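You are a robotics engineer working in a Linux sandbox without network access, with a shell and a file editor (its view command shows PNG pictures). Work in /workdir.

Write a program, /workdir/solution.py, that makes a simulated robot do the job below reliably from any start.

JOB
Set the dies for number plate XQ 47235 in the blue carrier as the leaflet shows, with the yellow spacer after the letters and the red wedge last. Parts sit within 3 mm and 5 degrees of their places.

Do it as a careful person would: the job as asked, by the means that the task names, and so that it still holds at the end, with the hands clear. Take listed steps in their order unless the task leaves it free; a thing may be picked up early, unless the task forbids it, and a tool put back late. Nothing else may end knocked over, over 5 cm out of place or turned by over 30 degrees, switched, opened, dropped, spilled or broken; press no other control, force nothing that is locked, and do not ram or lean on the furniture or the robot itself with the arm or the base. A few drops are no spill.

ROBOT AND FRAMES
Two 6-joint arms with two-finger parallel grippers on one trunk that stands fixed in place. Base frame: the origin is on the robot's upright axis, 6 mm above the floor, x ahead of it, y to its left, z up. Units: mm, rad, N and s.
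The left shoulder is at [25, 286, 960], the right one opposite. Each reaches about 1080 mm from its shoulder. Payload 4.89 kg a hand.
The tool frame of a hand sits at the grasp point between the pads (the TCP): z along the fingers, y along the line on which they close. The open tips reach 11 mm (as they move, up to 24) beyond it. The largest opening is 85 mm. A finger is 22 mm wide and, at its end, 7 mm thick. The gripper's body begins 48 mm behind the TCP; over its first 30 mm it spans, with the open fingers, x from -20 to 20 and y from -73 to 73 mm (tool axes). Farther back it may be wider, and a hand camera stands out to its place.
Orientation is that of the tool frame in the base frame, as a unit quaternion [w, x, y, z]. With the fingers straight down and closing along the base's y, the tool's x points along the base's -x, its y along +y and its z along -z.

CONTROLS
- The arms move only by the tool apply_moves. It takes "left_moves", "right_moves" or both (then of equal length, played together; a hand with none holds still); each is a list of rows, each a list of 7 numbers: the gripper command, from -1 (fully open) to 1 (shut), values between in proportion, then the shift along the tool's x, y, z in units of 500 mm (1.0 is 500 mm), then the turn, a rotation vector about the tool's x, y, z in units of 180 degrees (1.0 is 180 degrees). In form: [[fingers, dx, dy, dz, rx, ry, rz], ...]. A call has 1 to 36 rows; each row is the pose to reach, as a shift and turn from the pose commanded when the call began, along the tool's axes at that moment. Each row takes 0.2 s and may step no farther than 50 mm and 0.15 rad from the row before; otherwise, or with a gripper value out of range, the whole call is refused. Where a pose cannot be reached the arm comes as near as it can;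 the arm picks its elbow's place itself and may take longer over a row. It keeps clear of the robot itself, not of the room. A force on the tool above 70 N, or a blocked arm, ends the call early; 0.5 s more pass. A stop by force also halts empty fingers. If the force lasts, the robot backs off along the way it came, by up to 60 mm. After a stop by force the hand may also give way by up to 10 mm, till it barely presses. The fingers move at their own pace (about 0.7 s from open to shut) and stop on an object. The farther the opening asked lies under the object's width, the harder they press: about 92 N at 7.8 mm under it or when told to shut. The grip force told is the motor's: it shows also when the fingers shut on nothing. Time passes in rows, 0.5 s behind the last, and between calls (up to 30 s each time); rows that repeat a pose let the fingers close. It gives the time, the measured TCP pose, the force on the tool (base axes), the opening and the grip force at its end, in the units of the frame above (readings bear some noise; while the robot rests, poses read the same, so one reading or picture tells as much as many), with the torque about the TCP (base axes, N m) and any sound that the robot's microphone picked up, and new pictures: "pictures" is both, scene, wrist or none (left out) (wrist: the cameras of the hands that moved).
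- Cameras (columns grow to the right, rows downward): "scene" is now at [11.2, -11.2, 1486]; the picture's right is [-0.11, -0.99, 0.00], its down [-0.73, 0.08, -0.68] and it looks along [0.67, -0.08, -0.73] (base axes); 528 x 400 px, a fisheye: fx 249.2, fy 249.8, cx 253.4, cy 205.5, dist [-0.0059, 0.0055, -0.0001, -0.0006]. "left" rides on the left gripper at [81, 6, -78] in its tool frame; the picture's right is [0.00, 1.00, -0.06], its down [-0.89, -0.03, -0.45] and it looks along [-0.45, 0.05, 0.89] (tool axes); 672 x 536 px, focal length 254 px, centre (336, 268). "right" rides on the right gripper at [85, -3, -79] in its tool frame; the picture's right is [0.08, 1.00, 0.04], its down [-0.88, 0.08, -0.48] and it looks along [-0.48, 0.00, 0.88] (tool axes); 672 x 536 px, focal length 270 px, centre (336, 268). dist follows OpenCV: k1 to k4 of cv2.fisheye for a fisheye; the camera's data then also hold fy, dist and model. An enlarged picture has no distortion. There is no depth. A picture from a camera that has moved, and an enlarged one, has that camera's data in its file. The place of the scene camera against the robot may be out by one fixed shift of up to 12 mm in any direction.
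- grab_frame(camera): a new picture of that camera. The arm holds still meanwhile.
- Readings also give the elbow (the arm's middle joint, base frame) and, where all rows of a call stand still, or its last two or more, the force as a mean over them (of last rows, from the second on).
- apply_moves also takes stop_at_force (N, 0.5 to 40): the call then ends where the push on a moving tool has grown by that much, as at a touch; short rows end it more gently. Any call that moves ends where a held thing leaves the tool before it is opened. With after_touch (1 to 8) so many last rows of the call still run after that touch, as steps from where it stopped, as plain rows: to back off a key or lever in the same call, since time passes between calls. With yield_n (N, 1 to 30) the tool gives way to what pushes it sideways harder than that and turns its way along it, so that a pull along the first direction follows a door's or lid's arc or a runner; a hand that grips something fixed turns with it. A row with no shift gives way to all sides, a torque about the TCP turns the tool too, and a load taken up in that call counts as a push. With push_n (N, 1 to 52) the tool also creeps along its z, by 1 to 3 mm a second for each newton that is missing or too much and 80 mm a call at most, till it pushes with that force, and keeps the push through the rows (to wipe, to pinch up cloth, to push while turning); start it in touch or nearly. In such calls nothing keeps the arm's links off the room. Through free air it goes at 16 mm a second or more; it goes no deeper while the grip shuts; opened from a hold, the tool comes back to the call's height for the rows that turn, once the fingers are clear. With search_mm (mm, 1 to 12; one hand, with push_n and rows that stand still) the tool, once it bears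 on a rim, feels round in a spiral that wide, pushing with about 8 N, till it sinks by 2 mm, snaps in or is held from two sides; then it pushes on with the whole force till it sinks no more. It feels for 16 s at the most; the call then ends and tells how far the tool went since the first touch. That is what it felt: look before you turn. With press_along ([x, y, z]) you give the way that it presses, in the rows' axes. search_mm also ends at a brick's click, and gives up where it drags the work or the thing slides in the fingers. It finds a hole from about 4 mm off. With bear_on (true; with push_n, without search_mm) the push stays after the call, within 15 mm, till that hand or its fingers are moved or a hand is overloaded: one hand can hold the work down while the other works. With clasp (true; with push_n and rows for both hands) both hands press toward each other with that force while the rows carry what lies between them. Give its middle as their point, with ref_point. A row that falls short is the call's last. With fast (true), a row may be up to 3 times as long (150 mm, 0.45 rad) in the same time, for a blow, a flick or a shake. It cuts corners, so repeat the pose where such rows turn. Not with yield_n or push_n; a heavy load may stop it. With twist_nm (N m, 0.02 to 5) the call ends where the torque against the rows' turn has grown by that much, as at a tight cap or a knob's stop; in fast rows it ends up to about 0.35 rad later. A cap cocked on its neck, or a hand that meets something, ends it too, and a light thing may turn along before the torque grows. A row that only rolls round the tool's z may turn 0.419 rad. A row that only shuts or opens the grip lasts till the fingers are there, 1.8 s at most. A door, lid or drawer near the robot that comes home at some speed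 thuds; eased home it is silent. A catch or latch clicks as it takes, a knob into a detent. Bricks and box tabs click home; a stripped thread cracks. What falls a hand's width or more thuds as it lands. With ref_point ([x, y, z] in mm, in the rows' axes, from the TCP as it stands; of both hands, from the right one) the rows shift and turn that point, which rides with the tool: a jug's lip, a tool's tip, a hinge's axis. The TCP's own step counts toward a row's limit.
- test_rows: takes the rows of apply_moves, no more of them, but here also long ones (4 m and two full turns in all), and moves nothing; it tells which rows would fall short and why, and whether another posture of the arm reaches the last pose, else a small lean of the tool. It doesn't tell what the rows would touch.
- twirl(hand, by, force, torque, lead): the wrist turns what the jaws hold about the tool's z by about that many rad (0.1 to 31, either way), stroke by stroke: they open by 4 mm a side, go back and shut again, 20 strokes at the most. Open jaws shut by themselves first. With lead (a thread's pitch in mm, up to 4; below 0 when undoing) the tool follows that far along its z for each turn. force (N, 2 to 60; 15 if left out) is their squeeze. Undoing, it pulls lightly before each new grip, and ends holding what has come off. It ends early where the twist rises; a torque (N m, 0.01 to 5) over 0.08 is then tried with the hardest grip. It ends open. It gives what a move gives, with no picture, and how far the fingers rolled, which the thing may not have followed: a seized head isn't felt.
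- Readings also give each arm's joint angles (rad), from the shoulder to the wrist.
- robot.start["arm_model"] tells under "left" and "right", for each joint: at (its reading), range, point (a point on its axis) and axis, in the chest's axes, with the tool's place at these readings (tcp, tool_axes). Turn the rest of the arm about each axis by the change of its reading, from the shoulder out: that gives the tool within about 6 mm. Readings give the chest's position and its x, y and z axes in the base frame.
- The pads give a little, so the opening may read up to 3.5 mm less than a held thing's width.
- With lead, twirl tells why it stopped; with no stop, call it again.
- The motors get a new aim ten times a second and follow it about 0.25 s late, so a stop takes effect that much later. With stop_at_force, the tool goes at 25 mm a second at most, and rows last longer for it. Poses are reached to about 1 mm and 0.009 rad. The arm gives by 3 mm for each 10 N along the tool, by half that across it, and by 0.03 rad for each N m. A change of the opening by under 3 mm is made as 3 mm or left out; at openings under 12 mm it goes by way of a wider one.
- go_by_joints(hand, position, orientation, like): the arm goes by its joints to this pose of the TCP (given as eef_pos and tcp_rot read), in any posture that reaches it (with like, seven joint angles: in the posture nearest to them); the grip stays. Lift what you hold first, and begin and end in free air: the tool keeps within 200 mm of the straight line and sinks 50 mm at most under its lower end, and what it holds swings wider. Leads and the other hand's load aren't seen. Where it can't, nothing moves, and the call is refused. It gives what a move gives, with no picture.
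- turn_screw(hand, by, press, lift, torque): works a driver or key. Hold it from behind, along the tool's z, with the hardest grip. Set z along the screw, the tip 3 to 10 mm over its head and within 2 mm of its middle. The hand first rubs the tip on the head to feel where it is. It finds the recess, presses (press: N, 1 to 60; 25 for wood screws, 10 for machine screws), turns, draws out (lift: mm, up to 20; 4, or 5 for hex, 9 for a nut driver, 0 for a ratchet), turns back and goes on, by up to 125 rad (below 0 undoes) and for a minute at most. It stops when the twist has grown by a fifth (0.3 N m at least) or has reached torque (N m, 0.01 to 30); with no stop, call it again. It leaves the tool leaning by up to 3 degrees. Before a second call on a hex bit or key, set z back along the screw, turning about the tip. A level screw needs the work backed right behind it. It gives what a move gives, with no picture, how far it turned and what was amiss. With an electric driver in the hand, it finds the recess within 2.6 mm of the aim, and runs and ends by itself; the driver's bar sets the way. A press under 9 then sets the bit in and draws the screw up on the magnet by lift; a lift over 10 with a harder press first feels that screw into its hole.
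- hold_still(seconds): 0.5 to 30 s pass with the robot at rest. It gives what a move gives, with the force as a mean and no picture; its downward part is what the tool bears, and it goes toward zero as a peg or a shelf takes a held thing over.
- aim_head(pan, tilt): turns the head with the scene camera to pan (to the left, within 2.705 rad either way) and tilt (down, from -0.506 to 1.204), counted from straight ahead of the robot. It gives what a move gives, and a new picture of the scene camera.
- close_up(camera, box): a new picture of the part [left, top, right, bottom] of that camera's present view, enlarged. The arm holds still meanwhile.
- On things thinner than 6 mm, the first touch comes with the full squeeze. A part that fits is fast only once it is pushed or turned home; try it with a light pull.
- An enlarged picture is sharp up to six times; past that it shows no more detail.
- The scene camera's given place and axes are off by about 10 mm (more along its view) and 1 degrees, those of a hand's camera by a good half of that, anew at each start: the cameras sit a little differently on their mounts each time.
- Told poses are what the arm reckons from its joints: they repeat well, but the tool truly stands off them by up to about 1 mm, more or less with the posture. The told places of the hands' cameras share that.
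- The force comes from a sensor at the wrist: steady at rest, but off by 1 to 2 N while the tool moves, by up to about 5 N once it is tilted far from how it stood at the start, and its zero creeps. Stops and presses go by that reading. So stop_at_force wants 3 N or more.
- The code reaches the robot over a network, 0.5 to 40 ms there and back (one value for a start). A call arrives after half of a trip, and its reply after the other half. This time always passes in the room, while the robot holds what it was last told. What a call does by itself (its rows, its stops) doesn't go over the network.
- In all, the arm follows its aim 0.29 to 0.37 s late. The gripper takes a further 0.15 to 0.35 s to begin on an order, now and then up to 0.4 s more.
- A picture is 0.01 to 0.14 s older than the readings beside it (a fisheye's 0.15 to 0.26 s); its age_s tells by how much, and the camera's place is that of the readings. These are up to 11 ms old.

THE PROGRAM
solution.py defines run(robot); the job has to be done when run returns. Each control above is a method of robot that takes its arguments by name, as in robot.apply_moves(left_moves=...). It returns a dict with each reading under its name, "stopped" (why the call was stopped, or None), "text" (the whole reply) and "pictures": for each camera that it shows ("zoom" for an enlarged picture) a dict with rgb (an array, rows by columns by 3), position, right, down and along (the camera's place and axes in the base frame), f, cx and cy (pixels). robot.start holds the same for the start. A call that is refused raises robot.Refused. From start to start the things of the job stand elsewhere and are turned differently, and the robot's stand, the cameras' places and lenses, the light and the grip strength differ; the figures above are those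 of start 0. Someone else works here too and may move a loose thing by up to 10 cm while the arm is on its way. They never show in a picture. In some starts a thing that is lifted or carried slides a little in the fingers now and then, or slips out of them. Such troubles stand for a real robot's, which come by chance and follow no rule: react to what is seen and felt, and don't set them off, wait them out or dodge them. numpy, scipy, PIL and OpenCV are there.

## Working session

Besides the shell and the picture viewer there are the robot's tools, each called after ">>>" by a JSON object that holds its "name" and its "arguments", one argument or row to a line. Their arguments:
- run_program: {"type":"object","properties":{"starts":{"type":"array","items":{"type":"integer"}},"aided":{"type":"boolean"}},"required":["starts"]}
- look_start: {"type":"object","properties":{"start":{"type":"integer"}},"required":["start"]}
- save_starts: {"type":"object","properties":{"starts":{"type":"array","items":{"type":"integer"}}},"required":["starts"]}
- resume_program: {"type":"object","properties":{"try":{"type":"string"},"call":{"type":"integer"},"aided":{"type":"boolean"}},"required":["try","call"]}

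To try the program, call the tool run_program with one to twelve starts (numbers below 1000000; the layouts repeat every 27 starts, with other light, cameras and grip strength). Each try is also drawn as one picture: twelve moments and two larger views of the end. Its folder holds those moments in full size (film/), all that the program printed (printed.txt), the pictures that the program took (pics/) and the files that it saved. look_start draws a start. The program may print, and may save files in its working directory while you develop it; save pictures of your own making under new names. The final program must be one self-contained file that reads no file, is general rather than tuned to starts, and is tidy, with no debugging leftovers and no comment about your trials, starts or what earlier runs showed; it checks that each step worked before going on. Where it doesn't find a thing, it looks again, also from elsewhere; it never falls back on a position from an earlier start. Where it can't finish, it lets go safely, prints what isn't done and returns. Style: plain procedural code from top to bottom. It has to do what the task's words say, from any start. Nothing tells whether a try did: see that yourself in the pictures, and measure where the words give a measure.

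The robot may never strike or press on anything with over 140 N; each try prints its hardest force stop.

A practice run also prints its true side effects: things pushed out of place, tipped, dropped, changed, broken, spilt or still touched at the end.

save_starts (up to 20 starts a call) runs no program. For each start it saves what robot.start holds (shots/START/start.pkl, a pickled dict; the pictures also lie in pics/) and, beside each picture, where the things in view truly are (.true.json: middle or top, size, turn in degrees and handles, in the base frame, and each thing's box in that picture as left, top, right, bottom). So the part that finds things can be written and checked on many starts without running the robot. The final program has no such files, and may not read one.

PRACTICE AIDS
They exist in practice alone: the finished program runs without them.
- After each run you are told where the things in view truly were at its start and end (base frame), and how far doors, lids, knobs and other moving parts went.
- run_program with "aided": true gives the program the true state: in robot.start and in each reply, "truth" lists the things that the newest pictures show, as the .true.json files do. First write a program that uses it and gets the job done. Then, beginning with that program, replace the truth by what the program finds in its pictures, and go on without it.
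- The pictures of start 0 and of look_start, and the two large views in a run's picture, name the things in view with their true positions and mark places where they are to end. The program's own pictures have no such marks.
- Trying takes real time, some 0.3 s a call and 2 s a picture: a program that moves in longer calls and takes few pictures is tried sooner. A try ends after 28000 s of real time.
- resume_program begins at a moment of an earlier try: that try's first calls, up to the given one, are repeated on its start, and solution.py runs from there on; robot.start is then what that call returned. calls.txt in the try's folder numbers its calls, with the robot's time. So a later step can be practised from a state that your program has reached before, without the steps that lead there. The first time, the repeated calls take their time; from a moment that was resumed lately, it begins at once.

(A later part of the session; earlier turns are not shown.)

View /tmp/m.png

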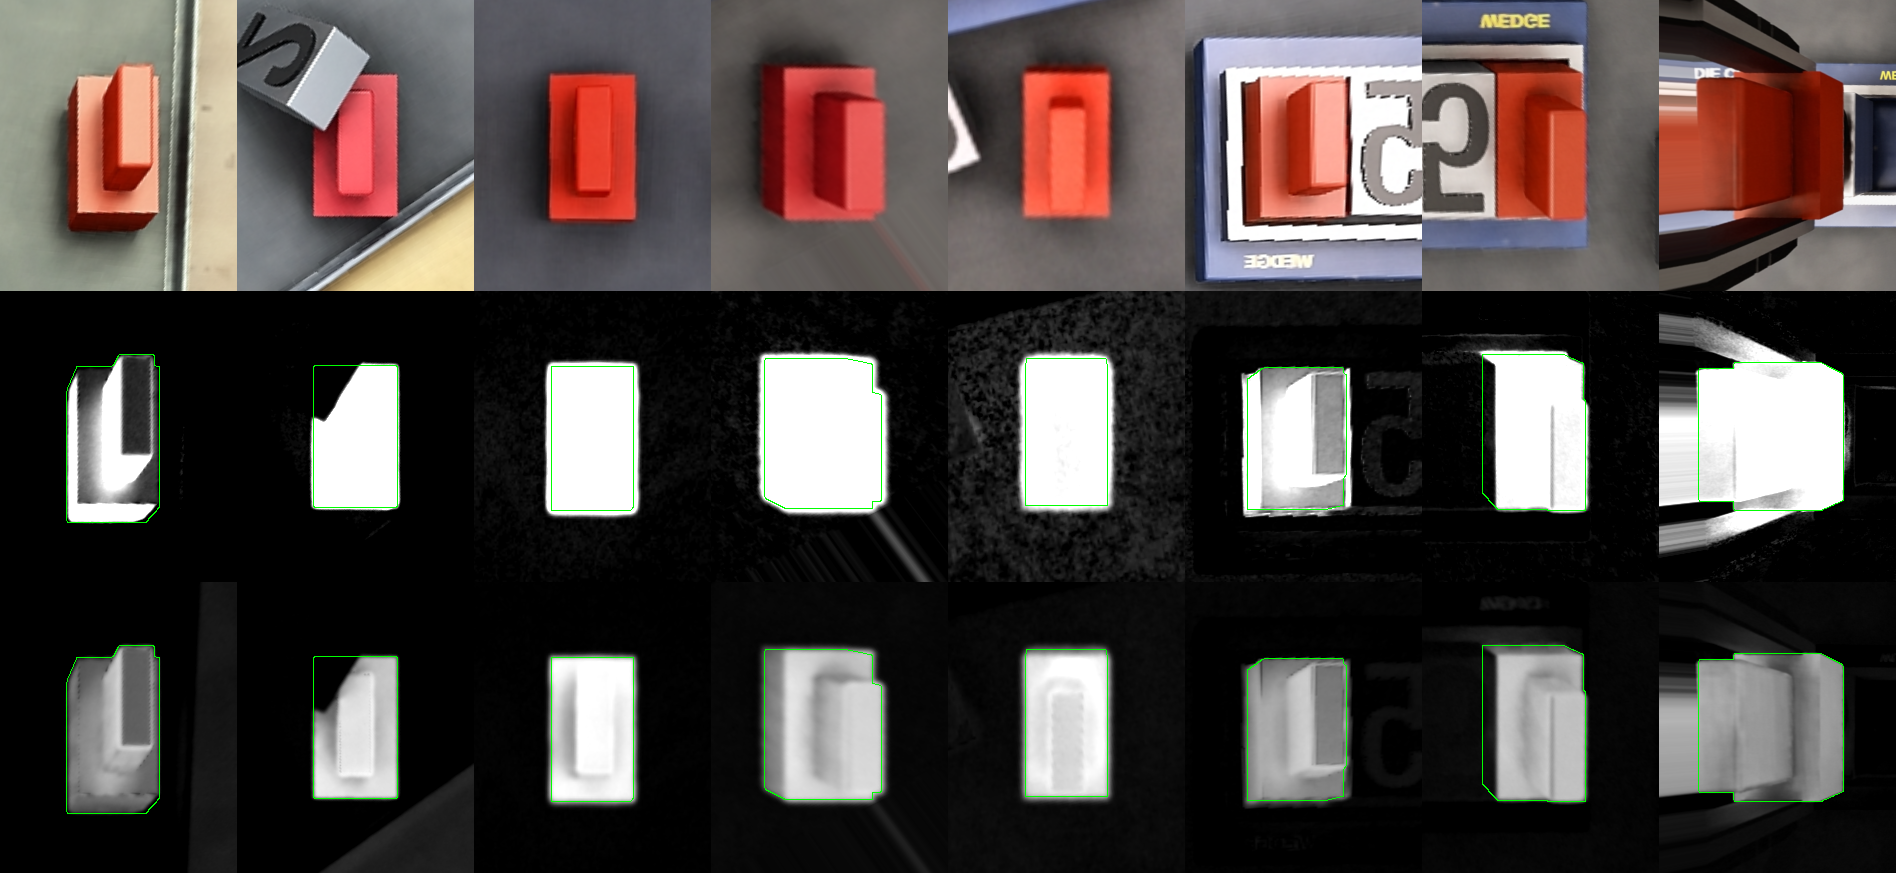

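```bash
cd /workdir && wc -l dev/p*.py && cat dev/p1.py dev/p2.py
```

```text
  203 dev/p1.py
  383 dev/p2.py
  351 dev/p3.py
  167 dev/p4.py
  284 dev/p5.py
 1388 total
"""Set the dies of number plate XQ 47235, the spacer and the wedge in the blue carrier.

Both hand cameras are first trued up on the carrier's white rim. Then each part, in the leaflet's order, is
found by its shape, gripped by its ends, measured in the fingers, lowered into the pocket and checked there.
A part that no hand can take straight to its place is first set down on a free spot of the pan.

Poses are 4 x 4 matrices in the base frame, in mm and rad. A part's frame lies in the middle of its top face,
x along its width and y up its sign. The carrier's lies in the middle of its rim's top, x towards the wedge.
"""
from itertools import product

import cv2
import numpy as np
from scipy.ndimage import gaussian_filter1d
from scipy.optimize import least_squares
from scipy.spatial.transform import Rotation

ORDER = ["X", "Q", "spacer", "4", "7", "2", "3", "5", "wedge"]
EITHER_WAY = ("spacer", "wedge")

# Proportions of the things. One common factor, job["size"], is measured and scales them all.
WIDTH, LENGTH, HEIGHT = 31.1, 52.8, 18.1
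FACE = (15.28, 26.13)                   # half sides of a die's top, less its rounded edges
RELIEF = 2.6                            # height of a sign
RINGS = (12.74, 10.87, 9.38)            # the spacer's rings: place, outer and inner radius
HANDLE = (6.2, 18.4, 16.0)              # the wedge's handle: half sides and height
TAPER = (3.9, 5.9)                      # the chamfer round the wedge's foot: width and height
RIM, POCKET, PLATE = (147.8, 33.4), (141.2, 26.8), (154.5, 49.0)    # half sides
POCKET_DEPTH, CARRIER_HEIGHT = 6.8, 19.9
PITCH = 31.35
PAN_RIM, PAN_FLOOR = 8.0, 5.0           # the pan's rim over its floor, and its floor over the bench

# A die's plain faces: the die's half sides with that face up, and the turn that brings it up.
PLAIN = {"back": ((WIDTH / 2, LENGTH / 2, HEIGHT / 2), (0, np.pi, 0)),
         "side": ((HEIGHT / 2, LENGTH / 2, WIDTH / 2), (0, np.pi / 2, 0)),
         "end": ((WIDTH / 2, HEIGHT / 2, LENGTH / 2), (np.pi / 2, 0, 0))}

@@SIGNS@@
# The arm: upper arm and forearm together, sideways offset of the wrist, its last link, and the tool.
ARM, WRIST_OFFSET, WRIST_LINK, TOOL = 817.0, 134.0, 100.0, 242.0
MAX_ROLL = np.radians(172.5)
MAX_OPENING, FINGER_HALF_WIDTH = 85.0, 11.0
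SIDE = {"left": 1, "right": -1}
DOWN = np.diag([-1.0, 1.0, -1.0, 1.0])

BENCH = (800.0, 0.0, 760.0)             # where the search for the carrier begins
HOVER = 45.0                            # a hand looks at a part from this far over its grip
CARRY = 25.0                            # a carried part's foot stays this far over the carrier's rim

# How far a fit may plausibly stray from its guess, along and about the thing's own axes.
LEVEL = (5, 5, 5, 0, 0, 0.1)
LOOSE = (5, 5, 10, 0.1, 0.1, 0.1)
IN_PLANE = (3, 3, 0, 0, 0, 0.03)
GRIPPED = (5, 1, 3, 0, 0.1, 0.01)


class Trouble(Exception):
    """A step did not work."""


# ---------------------------------------------------------------- geometry

def frame(shift=(0, 0, 0), turn=(0, 0, 0)):
    pose = np.eye(4)
    pose[:3, :3] = cv2.Rodrigues(np.array(turn, float))[0]
    pose[:3, 3] = shift
    return pose


def level(position, yaw):
    return frame(position, (0, 0, yaw))


def raised(pose, height):
    return frame((0, 0, height)) @ pose


def yaw_of(pose):
    return np.arctan2(pose[1, 0], pose[0, 0])


def levelled(pose):
    return level(pose[:3, 3], yaw_of(pose))


def slope_of(pose):
    return np.arccos(np.clip(pose[2, 2], -1, 1))


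def wrapped(angle):
    return (angle + np.pi) % (2 * np.pi) - np.pi


def placed(pose, points):
    return np.asarray(points) @ pose[:3, :3].T + pose[:3, 3]


def local(pose, points):
    return (np.asarray(points) - pose[:3, 3]) @ pose[:3, :3]


def offset(origin, pose):
    """The shift and the rotation vector that lead from origin to pose, in origin's axes."""
    step = np.linalg.inv(origin) @ pose
    return step[:3, 3], Rotation.from_matrix(step[:3, :3]).as_rotvec()


def box(pose, half, low, high):
    """An upright box in a thing's frame, as its middle's pose and its half sides."""
    return pose @ frame((0, 0, (low + high) / 2)), np.array([half[0], half[1], (high - low) / 2])


def corners(solid):
    return placed(solid[0], np.array(list(product((-1, 1), repeat=3))) * solid[1])


def turned(pose, turn, size):
    """A part's pose after a turn about its middle."""
    middle = frame((0, 0, -HEIGHT / 2 * size))
    return pose @ middle @ frame(turn=turn) @ np.linalg.inv(middle)


def part_boxes(name, pose, size):
    boxes = [box(pose, (WIDTH / 2 * size, LENGTH / 2 * size), -HEIGHT * size, 0)]
    if name == "wedge":
        boxes.append(box(pose, np.multiply(HANDLE, size), 0, HANDLE[2] * size))
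    elif name != "spacer":
        boxes.append(box(pose, (12 * size, 23 * size), 0, RELIEF * size))
    return boxes


def wall_boxes(pose, inner, outer, low, high):
    """The four walls of a rectangular rim."""
    middle, thick = np.add(outer, inner) / 2, np.subtract(outer, inner) / 2
    return ([box(pose @ frame((sign * middle[0], 0, 0)), (thick[0], outer[1]), low, high) for sign in (1, -1)]
            + [box(pose @ frame((0, sign * middle[1], 0)), (outer[0], thick[1]), low, high) for sign in (1, -1)])


def clearance(first, second):
    """A lower bound of the gap between two sets of boxes; below 0 where two of them may overlap."""
    (poses, halves), (others, other_halves) = (map(np.array, zip(*boxes)) for boxes in (first, second))
    between = others[None, :, :3, 3] - poses[:, None, :3, 3]
    cosines = np.abs(np.einsum("aki,bkj->abij", poses[:, :3, :3], others[:, :3, :3]))
    ours = (np.abs(np.einsum("abk,aki->abi", between, poses[:, :3, :3])) - halves[:, None]
            - np.einsum("abij,bj->abi", cosines, other_halves))
    theirs = (np.abs(np.einsum("abk,bkj->abj", between, others[:, :3, :3])) - other_halves
              - np.einsum("abij,ai->abj", cosines, halves))
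    return np.maximum(ours, theirs).max(2).min()


def hidden(points, eye, boxes):
    """Which points have a box between them and the eye."""
    blocked = np.zeros(len(points), bool)
    for pose, half in boxes:
        start = local(pose, points)
        way = local(pose, eye) - start + 1e-9
        first, second = (-half + 0.3 - start) / way, (half - 0.3 - start) / way
        enter, leave = np.minimum(first, second).max(1), np.maximum(first, second).min(1)
        blocked |= (enter < leave) & (leave > 0)
    return blocked


def rectangle(half):
    return np.array([(1, 1), (-1, 1), (-1, -1), (1, -1)]) * np.asarray(half[:2])


def outlines(name):
    """The dark marks on a part's top, as polygons that have the dark on their left."""
    if name == "spacer":
        angles = np.linspace(0, 2 * np.pi, 36, endpoint=False)
        circle = np.c_[np.cos(angles), np.sin(angles)]
        return [ring + (0, y) for y in (RINGS[0], -RINGS[0]) for ring in (circle * RINGS[1], circle[::-1] * RINGS[2])]
    return [np.array([corner.split(",") for corner in loop.split()], float) / 10 for loop in SIGNS[name].split("|")]


def wedge_corners():
    """The corners of the wedge's body, and those of its handle."""
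    half, origin = np.array([WIDTH, LENGTH]) / 2, np.eye(4)
    body = [corners(box(origin, half, TAPER[1] - HEIGHT, 0)), corners(box(origin, half - TAPER[0], -HEIGHT, 0))]
    return np.vstack(body), corners(box(origin, HANDLE, 0, HANDLE[2]))


def wedge_shadows(eye):
    """The outlines that the wedge's body and handle cast on its top's plane from the eye, with their heights."""
    shadows = []
    for points in wedge_corners():
        points[:, :2] = eye[:2] + (points[:, :2] - eye[:2]) * eye[2] / (eye[2] - points[:, 2:])
        shadows.append(points[cv2.convexHull(np.float32(points[:, :2]), returnPoints=False)[:, 0]])
    return shadows


def along(polygon, step):
    """Points along a polygon's sides, and the level outward normals there."""
    polygon = np.pad(polygon, ((0, 0), (0, 3 - polygon.shape[1])))
    points, normals = [], []
    for start, side in zip(polygon, np.roll(polygon, -1, axis=0) - polygon):
        length = np.hypot(*side[:2])
        count = int(np.ceil(length / step))
        points += [start + side * (k + 0.5) / count for k in range(count)]
        normals += [(side[1] / length, -side[0] / length, 0)] * count
    return np.array(points), np.array(normals)


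# ---------------------------------------------------------------- pictures

def camera_pose(picture):
    pose = frame(picture["position"])
    pose[:3, :3] = Rotation.from_matrix(np.column_stack([picture[k] for k in ("right", "down", "along")])).as_matrix()
    return pose


def make_view(picture, hand, bias):
    told = camera_pose(picture)
    return {"hand": hand, "told": told, "pose": told @ frame(bias[:3], bias[3:]), "f": picture["f"],
            "centre": np.array([picture["cx"], picture["cy"]]), "rgb": np.asarray(picture["rgb"], np.float32)}


def project(view, points):
    seen = local(view["pose"], points)
    return seen[..., :2] / np.maximum(seen[..., 2:], 1) * view["f"] + view["centre"]


def in_picture(view, pixels):
    return ((pixels > 1) & (pixels < np.array(view["rgb"].shape[1::-1]) - 2)).all(-1)


def flatten(view, plane, half, grain):
    """The picture redrawn on a plane at grain mm a pixel (x to the right, y downward), and where it is valid."""
    x, y = np.meshgrid(*[np.arange(-round(h / grain), round(h / grain) + 1) * grain for h in half])
    pixels = project(view, placed(plane, np.dstack([x, y, 0 * x]))).astype(np.float32)
    shrink = grain * view["f"] / local(view["pose"], plane[:3, 3])[2]
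    smooth = cv2.GaussianBlur(view["rgb"], (0, 0), max(0.4 * shrink, 0.3))
    return cv2.remap(smooth, pixels, None, cv2.INTER_LINEAR, borderMode=cv2.BORDER_REPLICATE), in_picture(view, pixels)


def flat_point(plane, image, pixel, grain):
    """Where a pixel (column, row) of a flattened picture lies."""
    return placed(plane, [*((np.array(pixel) - (np.array(image.shape[1::-1]) - 1) / 2) * grain), 0])


def drawn(polygons, shape, grain, yaw=0.0, shift=(0, 0)):
    """Polygons (mm) filled with 1 on a ground of 0, laid out like a flattened picture."""
    fine = np.zeros((shape[0] * 4, shape[1] * 4), np.uint8)
    turn, middle = level((0, 0, 0), yaw)[:2, :2], (np.array(fine.shape[::-1]) - 1) / 2
    cv2.fillPoly(fine, [np.int32(np.round(((p @ turn.T + shift) / grain * 4 + middle) * 16)) for p in polygons], 255,
                 shift=4)
    return cv2.resize(fine, shape[1::-1], interpolation=cv2.INTER_AREA).astype(np.float32) / 255


def redness(rgb):
    red, green, blue = np.moveaxis(rgb, -1, 0)
    return np.clip((red - green - 1.5 * np.maximum(green - blue, 0)) / (red + 30), 0, 0.35)


def correlation(first, second):
    first, second = first - first.mean(), second - second.mean()
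    return (first * second).sum() / np.sqrt((first ** 2).sum() * (second ** 2).sum() + 1e-9)


# ---------------------------------------------------------------- fitting a shape to a picture

def edges(name, eye):
    """A thing's edges as the eye sees them: points, normals, and +1 or -1 where it gets lighter or darker."""
    if name == "carrier":
        points, normals = along(rectangle(RIM), 2)
        wall = ((eye - points) * normals).sum(1) / eye[2] * POCKET_DEPTH
        distinct = (wall < 0.3) | (wall > 2.5)      # a wall that shows narrowly blurs with its top edge
        return points[distinct], normals[distinct], -np.ones(distinct.sum())
    if name in PLAIN:
        points, normals = along(rectangle(np.subtract(PLAIN[name][0], 0.2)), 1)
        return points, normals, -np.ones(len(points))
    if name == "wedge":
        shadows = wedge_shadows(eye)
        points, normals = map(np.vstack, zip(*[along(shadow, 1) for shadow in shadows]))
        outer = np.array([all(cv2.pointPolygonTest(np.float32(shadow[:, :2]), tuple(beside[:2]), False) < 0
                              for shadow in shadows) for beside in points + 0.5 * normals])
        points[:, :2] += (eye[:2] - points[:, :2]) * points[:, 2:] / eye[2]
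        top, outward = along(rectangle((WIDTH / 2, LENGTH / 2)), 1.5)
        shaded = ((eye - top) * outward).sum(1) > 0.17 * eye[2]     # a side shows below these, darker than the top
        points, normals = np.vstack([points[outer], top[shaded]]), np.vstack([normals[outer], outward[shaded]])
        return points, normals, -np.ones(len(points))
    points, normals = map(np.vstack, zip(*[along(loop, 1.2) for loop in outlines(name)]))
    if name != "spacer":
        points[((eye - points) * normals).sum(1) < 0, 2] = RELIEF
    face, outward = along(rectangle(FACE), 1.5)
    return np.vstack([points, face]), np.vstack([normals, outward]), np.r_[np.ones(len(points)), -np.ones(len(face))]


def trace(view, name, pose, size, span, boxes=()):
    """Look for each visible edge point within span mm of where the pose puts it."""
    eye = view["pose"][:3, 3]
    points, normals, polarity = edges(name, local(pose, eye) / size)
    world, outward = placed(pose, points * size), normals @ pose[:3, :3].T
    pixels = project(view, world)
    tangent = project(view, world + np.cross(outward, pose[:3, 2])) - pixels
    across = tangent[:, ::-1] * (1, -1) / (np.linalg.norm(tangent, axis=1, keepdims=True) + 1e-9)
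    across *= np.sign(((project(view, world + outward) - pixels) * across).sum(1, keepdims=True))
    zoom = view["f"] / np.maximum(local(view["pose"], world)[:, 2], 1)
    steps = np.linspace(-span, span, 41)
    rays = pixels[:, None] + (steps * zoom[:, None])[..., None] * across[:, None]
    visible = in_picture(view, rays).all(1) & ~hidden(world, eye, boxes)
    blur = max(1.5, 0.6 / np.median(zoom) / (steps[1] - steps[0]))
    red, green, blue = cv2.split(cv2.remap(view["rgb"], np.float32(rays), None, cv2.INTER_LINEAR))
    profiles = {"carrier": 1.5 * red - blue, "wedge": red - green}.get(name, green)
    contrast = gaussian_filter1d(profiles, blur, axis=1, order=1) * blur * 2.5 * polarity[:, None]
    peaks = contrast[:, 1:-1] >= np.maximum(contrast[:, :-2], contrast[:, 2:]).clip(12)
    rank = contrast + profiles * (name == "carrier")    # in glare the plate's edge is sharper, but the rim is lighter
    peak = np.where(peaks, rank[:, 1:-1], -np.inf).argmax(1) + 1
    before, best, after = (contrast[np.arange(len(peak)), peak + k] for k in (-1, 0, 1))
    found = visible & peaks.any(1)
    where = steps[peak] + (steps[1] - steps[0]) * 0.5 * (before - after) / np.minimum(before - 2 * best + after, -1e-6)
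    return {"points": points[found], "pixels": (pixels + (where * zoom)[:, None] * across)[found],
            "across": (across / zoom[:, None])[found], "bloom": (polarity / zoom)[found], "visible": visible.sum()}


def misfit(view, match, pose, size):
    """How far (mm) each traced edge point lies from where the pose puts it."""
    return ((project(view, placed(pose, match["points"] * size)) - match["pixels"]) * match["across"]).sum(1)


def softened(misfits, scale):
    """Residuals whose squares grow only slowly beyond the scale, so that stray edges count for little."""
    return np.sign(misfits) * scale * np.sqrt(np.log1p((misfits / scale) ** 2))


def support(view, match, pose, size):
    """The share of the visible edge points that were found where the pose puts them."""
    tolerance = np.maximum(0.6 * np.linalg.norm(match["across"], axis=1), 0.45)
    return (np.abs(misfit(view, match, pose, size)) < tolerance).sum() / max(match["visible"], 1)


def fit(view, name, guess, size, slack, boxes=(), spans=(3, 1.5, 0.9)):
    """The pose near the guess that suits the picture best, and its support. Light may bloom over the edges."""
    def changed(values):
        return guess @ frame(*np.split(values[:6] * slack, 2))

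    def residuals(values, match, span):
        misfits = misfit(view, match, changed(values), size) + 0.2 * values[6] * match["bloom"]
        return np.r_[softened(misfits, span / 5), 0.3 * values]

    change = np.zeros(7)
    for span in spans:
        match = trace(view, name, changed(change), size, span, boxes)
        if len(match["points"]) < 25:
            return guess, 0.0
        change = least_squares(residuals, change, max_nfev=12, args=(match, span)).x
    return changed(change), support(view, match, changed(change), size)


def unshaded(image, valid):
    """The valid pixels, less the smooth fall of light across them."""
    y, x = np.array(np.nonzero(valid)) / len(valid)
    shading = np.column_stack([x ** 0, x, y, x * x, x * y, y * y])
    return image[valid] - shading @ np.linalg.lstsq(shading, image[valid], rcond=None)[0]


def likeness(view, name, pose, size):
    """The correlation of the picture with what the part would look like at this pose."""
    eye = local(pose, view["pose"][:3, 3])
    if name == "wedge":
        flat, valid = flatten(view, pose, (45, 55), 0.7)
        shape = np.maximum(*[drawn([shadow[:, :2] * size], valid.shape, 0.7) for shadow in wedge_shadows(eye / size)])
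        valid &= cv2.dilate(shape, np.ones((15, 15))) > 0
        return correlation(redness(flat)[valid], shape[valid]) if valid.sum() > 3000 else 0.0
    flat, valid = flatten(view, pose, np.multiply(FACE, size) - 1, 0.5)
    heights = [0] if name == "spacer" else [0, RELIEF * size / 2, RELIEF * size]
    marks = [loop * size for loop in outlines(name)]
    dark = np.max([drawn(marks, valid.shape, 0.5, shift=-eye[:2] / eye[2] * h) for h in heights], axis=0)
    seen, dark = (cv2.GaussianBlur(image, (0, 0), 1.2) for image in (flat[..., 1], dark))
    return correlation(unshaded(seen, valid), -unshaded(dark, valid)) if valid.mean() > 0.8 else 0.0


def best_fit(view, name, guesses, size, slack, boxes=()):
    """Fit a part from each guess until one is beyond doubt; a later guess has to do clearly better.

    Gives the pose and its merit, which is 1 at the most.
    """
    best, bar = (guesses[0], 0.0), 0.0
    for guess in guesses:
        pose, share = fit(view, name, guess, size, slack, boxes)
        merit = min(likeness(view, name, pose, size), share + 0.3)
        if merit + 0.3 * share > bar:
            best, bar = (pose, merit), merit + 0.3 * share + 0.02
        if merit > 0.85 and share > 0.8:
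            break
    return best


# ---------------------------------------------------------------- finding things in a picture

def spot_carrier(view, plane, half, yaws, scales, size):
    """Search a level plane for the white rim. Gives the pose at which a rim of this size would look like that."""
    grain = 2.0
    flat, valid = flatten(view, plane, half, grain)
    ridges = np.minimum(cv2.morphologyEx(flat[..., 0], cv2.MORPH_TOPHAT, np.ones((9, 9))), 70) * valid
    best = (-np.inf,)
    for yaw, scale in product(yaws, scales):
        reach = np.abs(rectangle(RIM) @ level((0, 0, 0), yaw)[:2, :2].T).max(0) * scale + 12
        shape = tuple(2 * np.int32(reach[::-1] / grain) + 1)
        ring = drawn([rectangle(RIM) * scale, rectangle(POCKET) * scale], shape, grain, yaw)
        pattern = cv2.GaussianBlur(ring, (0, 0), 0.7) - cv2.GaussianBlur(ring, (0, 0), 3.5)
        _, score, _, corner = cv2.minMaxLoc(cv2.matchTemplate(ridges, pattern / ring.sum(), cv2.TM_CCORR))
        if score > best[0]:
            best = (score, np.add(corner, np.array(shape[::-1]) // 2), yaw, scale)
    _, pixel, yaw, scale = best
    eye = view["pose"][:3, 3]
    return level(eye + (flat_point(plane, flat, pixel, grain) - eye) * size / scale, yaw_of(plane) + yaw)


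def spot_signs(view, plane, half, size):
    """Search a level plane for dies and the spacer. Gives the likeliest places of each, as (name, guesses)."""
    grain, shape = 1.3, (49, 49)
    flat, valid = flatten(view, plane, np.add(half, 32), grain)
    grey = cv2.GaussianBlur(flat[..., 1], (0, 0), 0.7) - 128
    marks = {name: [loop * size for loop in outlines(name)] for name in (*SIGNS, "spacer")}
    scores, turns = ({name: np.zeros(np.subtract(grey.shape, 48), np.float32) for name in marks} for _ in range(2))
    for yaw in np.radians(np.arange(0, 360, 8)):
        face = drawn([rectangle(FACE) * size * 0.92], shape, grain, yaw)
        total, squares = (cv2.matchTemplate(image, face, cv2.TM_CCORR) for image in (grey, grey ** 2))
        spread = np.sqrt(np.maximum(squares - total ** 2 / face.sum(), 0) + 30 * face.sum())
        for name, loops in marks.items():
            light = -cv2.GaussianBlur(drawn(loops, shape, grain, yaw), (0, 0), 0.9)
            light -= (light * face).sum() / face.sum()
            score = cv2.matchTemplate(grey, light * face / np.sqrt((light ** 2 * face).sum()), cv2.TM_CCORR) / spread
            turns[name][score > scores[name]] = yaw
            scores[name] = np.maximum(scores[name], score * valid[24:-24, 24:-24])
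    spots = []
    for name, _ in product(marks, range(3)):
        _, score, _, pixel = cv2.minMaxLoc(scores[name])
        cv2.circle(scores[name], pixel, int(20 / grain), 0, -1)
        if score > 0.45:
            yaw = yaw_of(plane) + turns[name][pixel[::-1]]
            spots.append((name, [level(flat_point(plane, scores[name], pixel, grain), yaw)]))
    return spots


def spot_wedge(view, plane, half, size):
    """Search a level plane for red patches of the wedge's size. Gives them as spot_signs does."""
    flat, valid = flatten(view, plane, np.add(half, 40), 1.0)
    red = redness(flat) * valid
    _, _, stats, middles = cv2.connectedComponentsWithStats(np.uint8(red > 0.2))
    spots = []
    for area, middle in zip(stats[1:, cv2.CC_STAT_AREA], middles[1:]):
        if 1000 < area < 6000:
            poses = [level(flat_point(plane, flat, middle, 1.0), yaw) for yaw in np.radians(np.arange(0, 180, 10))]
            spots.append(("wedge", sorted(poses, key=lambda pose: -likeness(view, "wedge", pose, size))[:4]))
    return spots


def fit_lying(view, name, guesses, size, boxes=()):
    """As best_fit, for a part that lies free: it is taken as level unless it clearly slopes."""
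    pose, merit = best_fit(view, name, guesses, size, LOOSE, boxes)
    if merit > 0.6 and slope_of(pose) < np.linalg.norm(local(view["pose"], pose[:3, 3])) / 2300:
        return best_fit(view, name, [levelled(pose)], size, LEVEL, boxes)
    return pose, merit


def find_parts(view, plane, half, size):
    """The parts that lie face up, by name. Of two readings of one spot the better counts.

    The plane is that of the parts' tops in the pan. What seems to be sunk in the bench is nearer than it looks.
    """
    spots = spot_signs(view, plane, half, size) + spot_wedge(view, plane, half, size)
    fits = [(name, *fit_lying(view, name, guesses, size)) for name, guesses in spots]
    found = {}
    for name, pose, merit in sorted(fits, key=lambda result: -result[2]):
        alone = all(np.linalg.norm(other[:2, 3] - pose[:2, 3]) > 18 for other in found.values())
        height, ray = pose[2, 3] - plane[2, 3], view["pose"][:3, 3] - pose[:3, 3]
        if merit > 0.87 and alone and -35 < height < 50:
            found.setdefault(name, frame(ray / ray[2] * max(-PAN_FLOOR - height, 0)) @ pose)
    return found


# ---------------------------------------------------------------- finding a part that has tumbled

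def edge_maps(view, layers, half, bins):
    """For each direction in which the picture may get darker: where on each layer it does so, at 2 mm a cell."""
    maps = []
    for layer in layers:
        flat, valid = flatten(view, layer, (half, half), 1.0)
        grey = cv2.GaussianBlur(flat[..., 1], (0, 0), 0.7)
        strength, angle = cv2.cartToPolar(-cv2.Sobel(grey, -1, 1, 0), -cv2.Sobel(grey, -1, 0, 1))
        strength, angle = np.uint8(np.minimum(strength / 8, 15) * valid), np.int16(angle / (2 * np.pi) * bins)
        maps.append([cv2.dilate(strength * ((angle - k + 2) % bins < 4), np.ones((3, 3)))[::2, ::2]
                     for k in range(bins)])
    return np.stack(maps, axis=1)


def spot_faces(views, plane, size, boxes):
    """Search the free space over a plane for a light face that all views show. Gives (name, pose), the best first."""
    half, margin, bins, cell = 136, np.array([18, 18, 12]), 32, np.array([2.0, 2.0, 3.0])
    heights = np.arange(-50, 80, cell[2])
    maps = [edge_maps(view, [raised(plane, height) for height in heights], half, bins) for view in views]
    eyes = [local(plane, view["pose"][:3, 3]) for view in views]
    sides = np.arange(-half, half + 1, cell[0])[margin[0]:-margin[0]]
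    middles = np.stack(np.meshgrid(heights[margin[2]:-margin[2]], sides, sides, indexing="ij")[::-1], axis=-1)
    free = np.all([(np.abs(local(np.linalg.inv(plane) @ pose, middles)) > reach + 6).any(-1)
                   for pose, reach in boxes], axis=0)
    leans = [(x, y, 0) for x, y in product(np.arange(-3, 4) * 0.27, repeat=2) if np.hypot(x, y) < 0.87]
    spots = []
    for (name, (reach, _)), lean, yaw in product(PLAIN.items(), leans, np.arange(16) * np.pi / 16):
        face = frame(turn=lean) @ level((0, 0, reach[2] * size), yaw)
        outline = placed(face, np.c_[rectangle(reach) * size, np.zeros(4)])
        score = np.zeros(free.shape, np.uint16)
        for start, side in zip(outline, np.roll(outline, -1, axis=0) - outline):
            seen = [side - eye * side[2] / eye[2] for eye in eyes]
            evidence = sum(layers[round(np.arctan2(-x, y) / (2 * np.pi) * bins)]
                           for layers, (x, y, _) in zip(maps, seen))
            for share in (0.12, 0.37, 0.63, 0.88):
                x, y, z = np.int32(np.round((start + side * share) / cell)) + margin
                score += evidence[z:z + len(free), y:y + len(sides), x:x + len(sides)]
        best = np.unravel_index((score * free).argmax(), free.shape)
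        spots.append((int(score[best]), name, plane @ frame(middles[best]) @ face))
    return [spot[1:] for spot in sorted(spots, key=lambda spot: -spot[0])]


def fit_face(views, name, pose, size, boxes):
    """The pose of a plain face that suits all views best, and the share of its edges that were found there."""
    def residuals(values, matches, span):
        trial = pose @ frame(values[:3], values[3:] / 20)
        misfits = [misfit(view, match, trial, size) for view, match in zip(views, matches)]
        return np.r_[softened(np.concatenate(misfits), span / 3), 0.1 * values]

    for span in (3.5, 2, 1.2):
        matches = [trace(view, name, pose, size, span, boxes) for view in views]
        change = least_squares(residuals, np.zeros(6), max_nfev=10, args=(matches, span)).x
        pose = pose @ frame(change[:3], change[3:] / 20)
    return pose, np.mean([len(match["points"]) for match in matches]) / len(edges(name, None)[0])


def plain(view, pose, half):
    """Whether a face shows no sign."""
    flat, valid = flatten(view, pose, np.subtract(half[:2], 2.5), 0.7)
    return valid.all() and unshaded(flat[..., 1], valid).std() < 0.06 * flat[..., 1].mean()


def find_tumbled_die(views, plane, size, boxes):
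    """The pose of a die or spacer that lies anyhow among the boxes, but for the side that its sign is on; or None."""
    spots = spot_faces(views, plane, size, boxes)[:25]
    fits = [(name, *fit_face(views, name, face, size, boxes)) for name, face in spots]
    for name, face, share in sorted(fits, key=lambda result: -result[2]):
        reach, turn = PLAIN[name]
        if slope_of(face) < 0.1:
            face = levelled(face)
        pose = turned(face @ frame((0, 0, (HEIGHT / 2 - reach[2]) * size)), turn, size)
        if share > 0.72 and clearance(part_boxes("spacer", pose, size), boxes) > -8:
            return pose
    return None


def find_tumbled_wedge(views, plane, size):
    """The pose at which the wedge just fills its red patch in all views, or None."""
    normals, distances = [], []
    for view in views:
        flat, valid = flatten(view, plane, (150, 150), 0.5)
        red = np.uint8((redness(flat) > 0.28) & valid)
        patches = cv2.findContours(red, cv2.RETR_EXTERNAL, cv2.CHAIN_APPROX_SIMPLE)[0]
        patches = [patch for patch in patches if cv2.contourArea(patch) > 2000]
        if not patches:
            return None
        eye = view["pose"][:3, 3]
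        hull = np.array([flat_point(plane, flat, pixel, 0.5) for pixel in max(patches, key=cv2.contourArea)[:, 0]])
        for angle in np.arange(36) * np.pi / 18:
            extreme = hull[(hull @ (np.cos(angle), np.sin(angle), 0)).argmax()]
            normal = np.cross((-np.sin(angle), np.cos(angle), 0), eye - extreme)
            normals.append(normal / np.linalg.norm(normal))
            distances.append(normals[-1] @ eye)
    normals, points = np.array(normals), np.vstack(wedge_corners()) * size
    solver = np.linalg.pinv(normals)

    def gaps(pose):
        return distances - (normals @ placed(pose, points).T).max(1)

    def centred(turn):
        return np.r_[solver @ gaps(frame(turn=turn)), turn]

    def residuals(values):
        return softened(gaps(frame(values[:3], values[3:])), 1.0)

    guesses = sorted(map(centred, Rotation.random(3000, random_state=0).as_rotvec()),
                     key=lambda values: np.linalg.norm(residuals(values)))
    results = [least_squares(residuals, guess, x_scale="jac") for guess in guesses[:20]]
    best = min(results, key=lambda result: result.cost)
    return frame(best.x[:3], best.x[3:]) if np.median(np.abs(best.fun)) < 0.7 else None
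```

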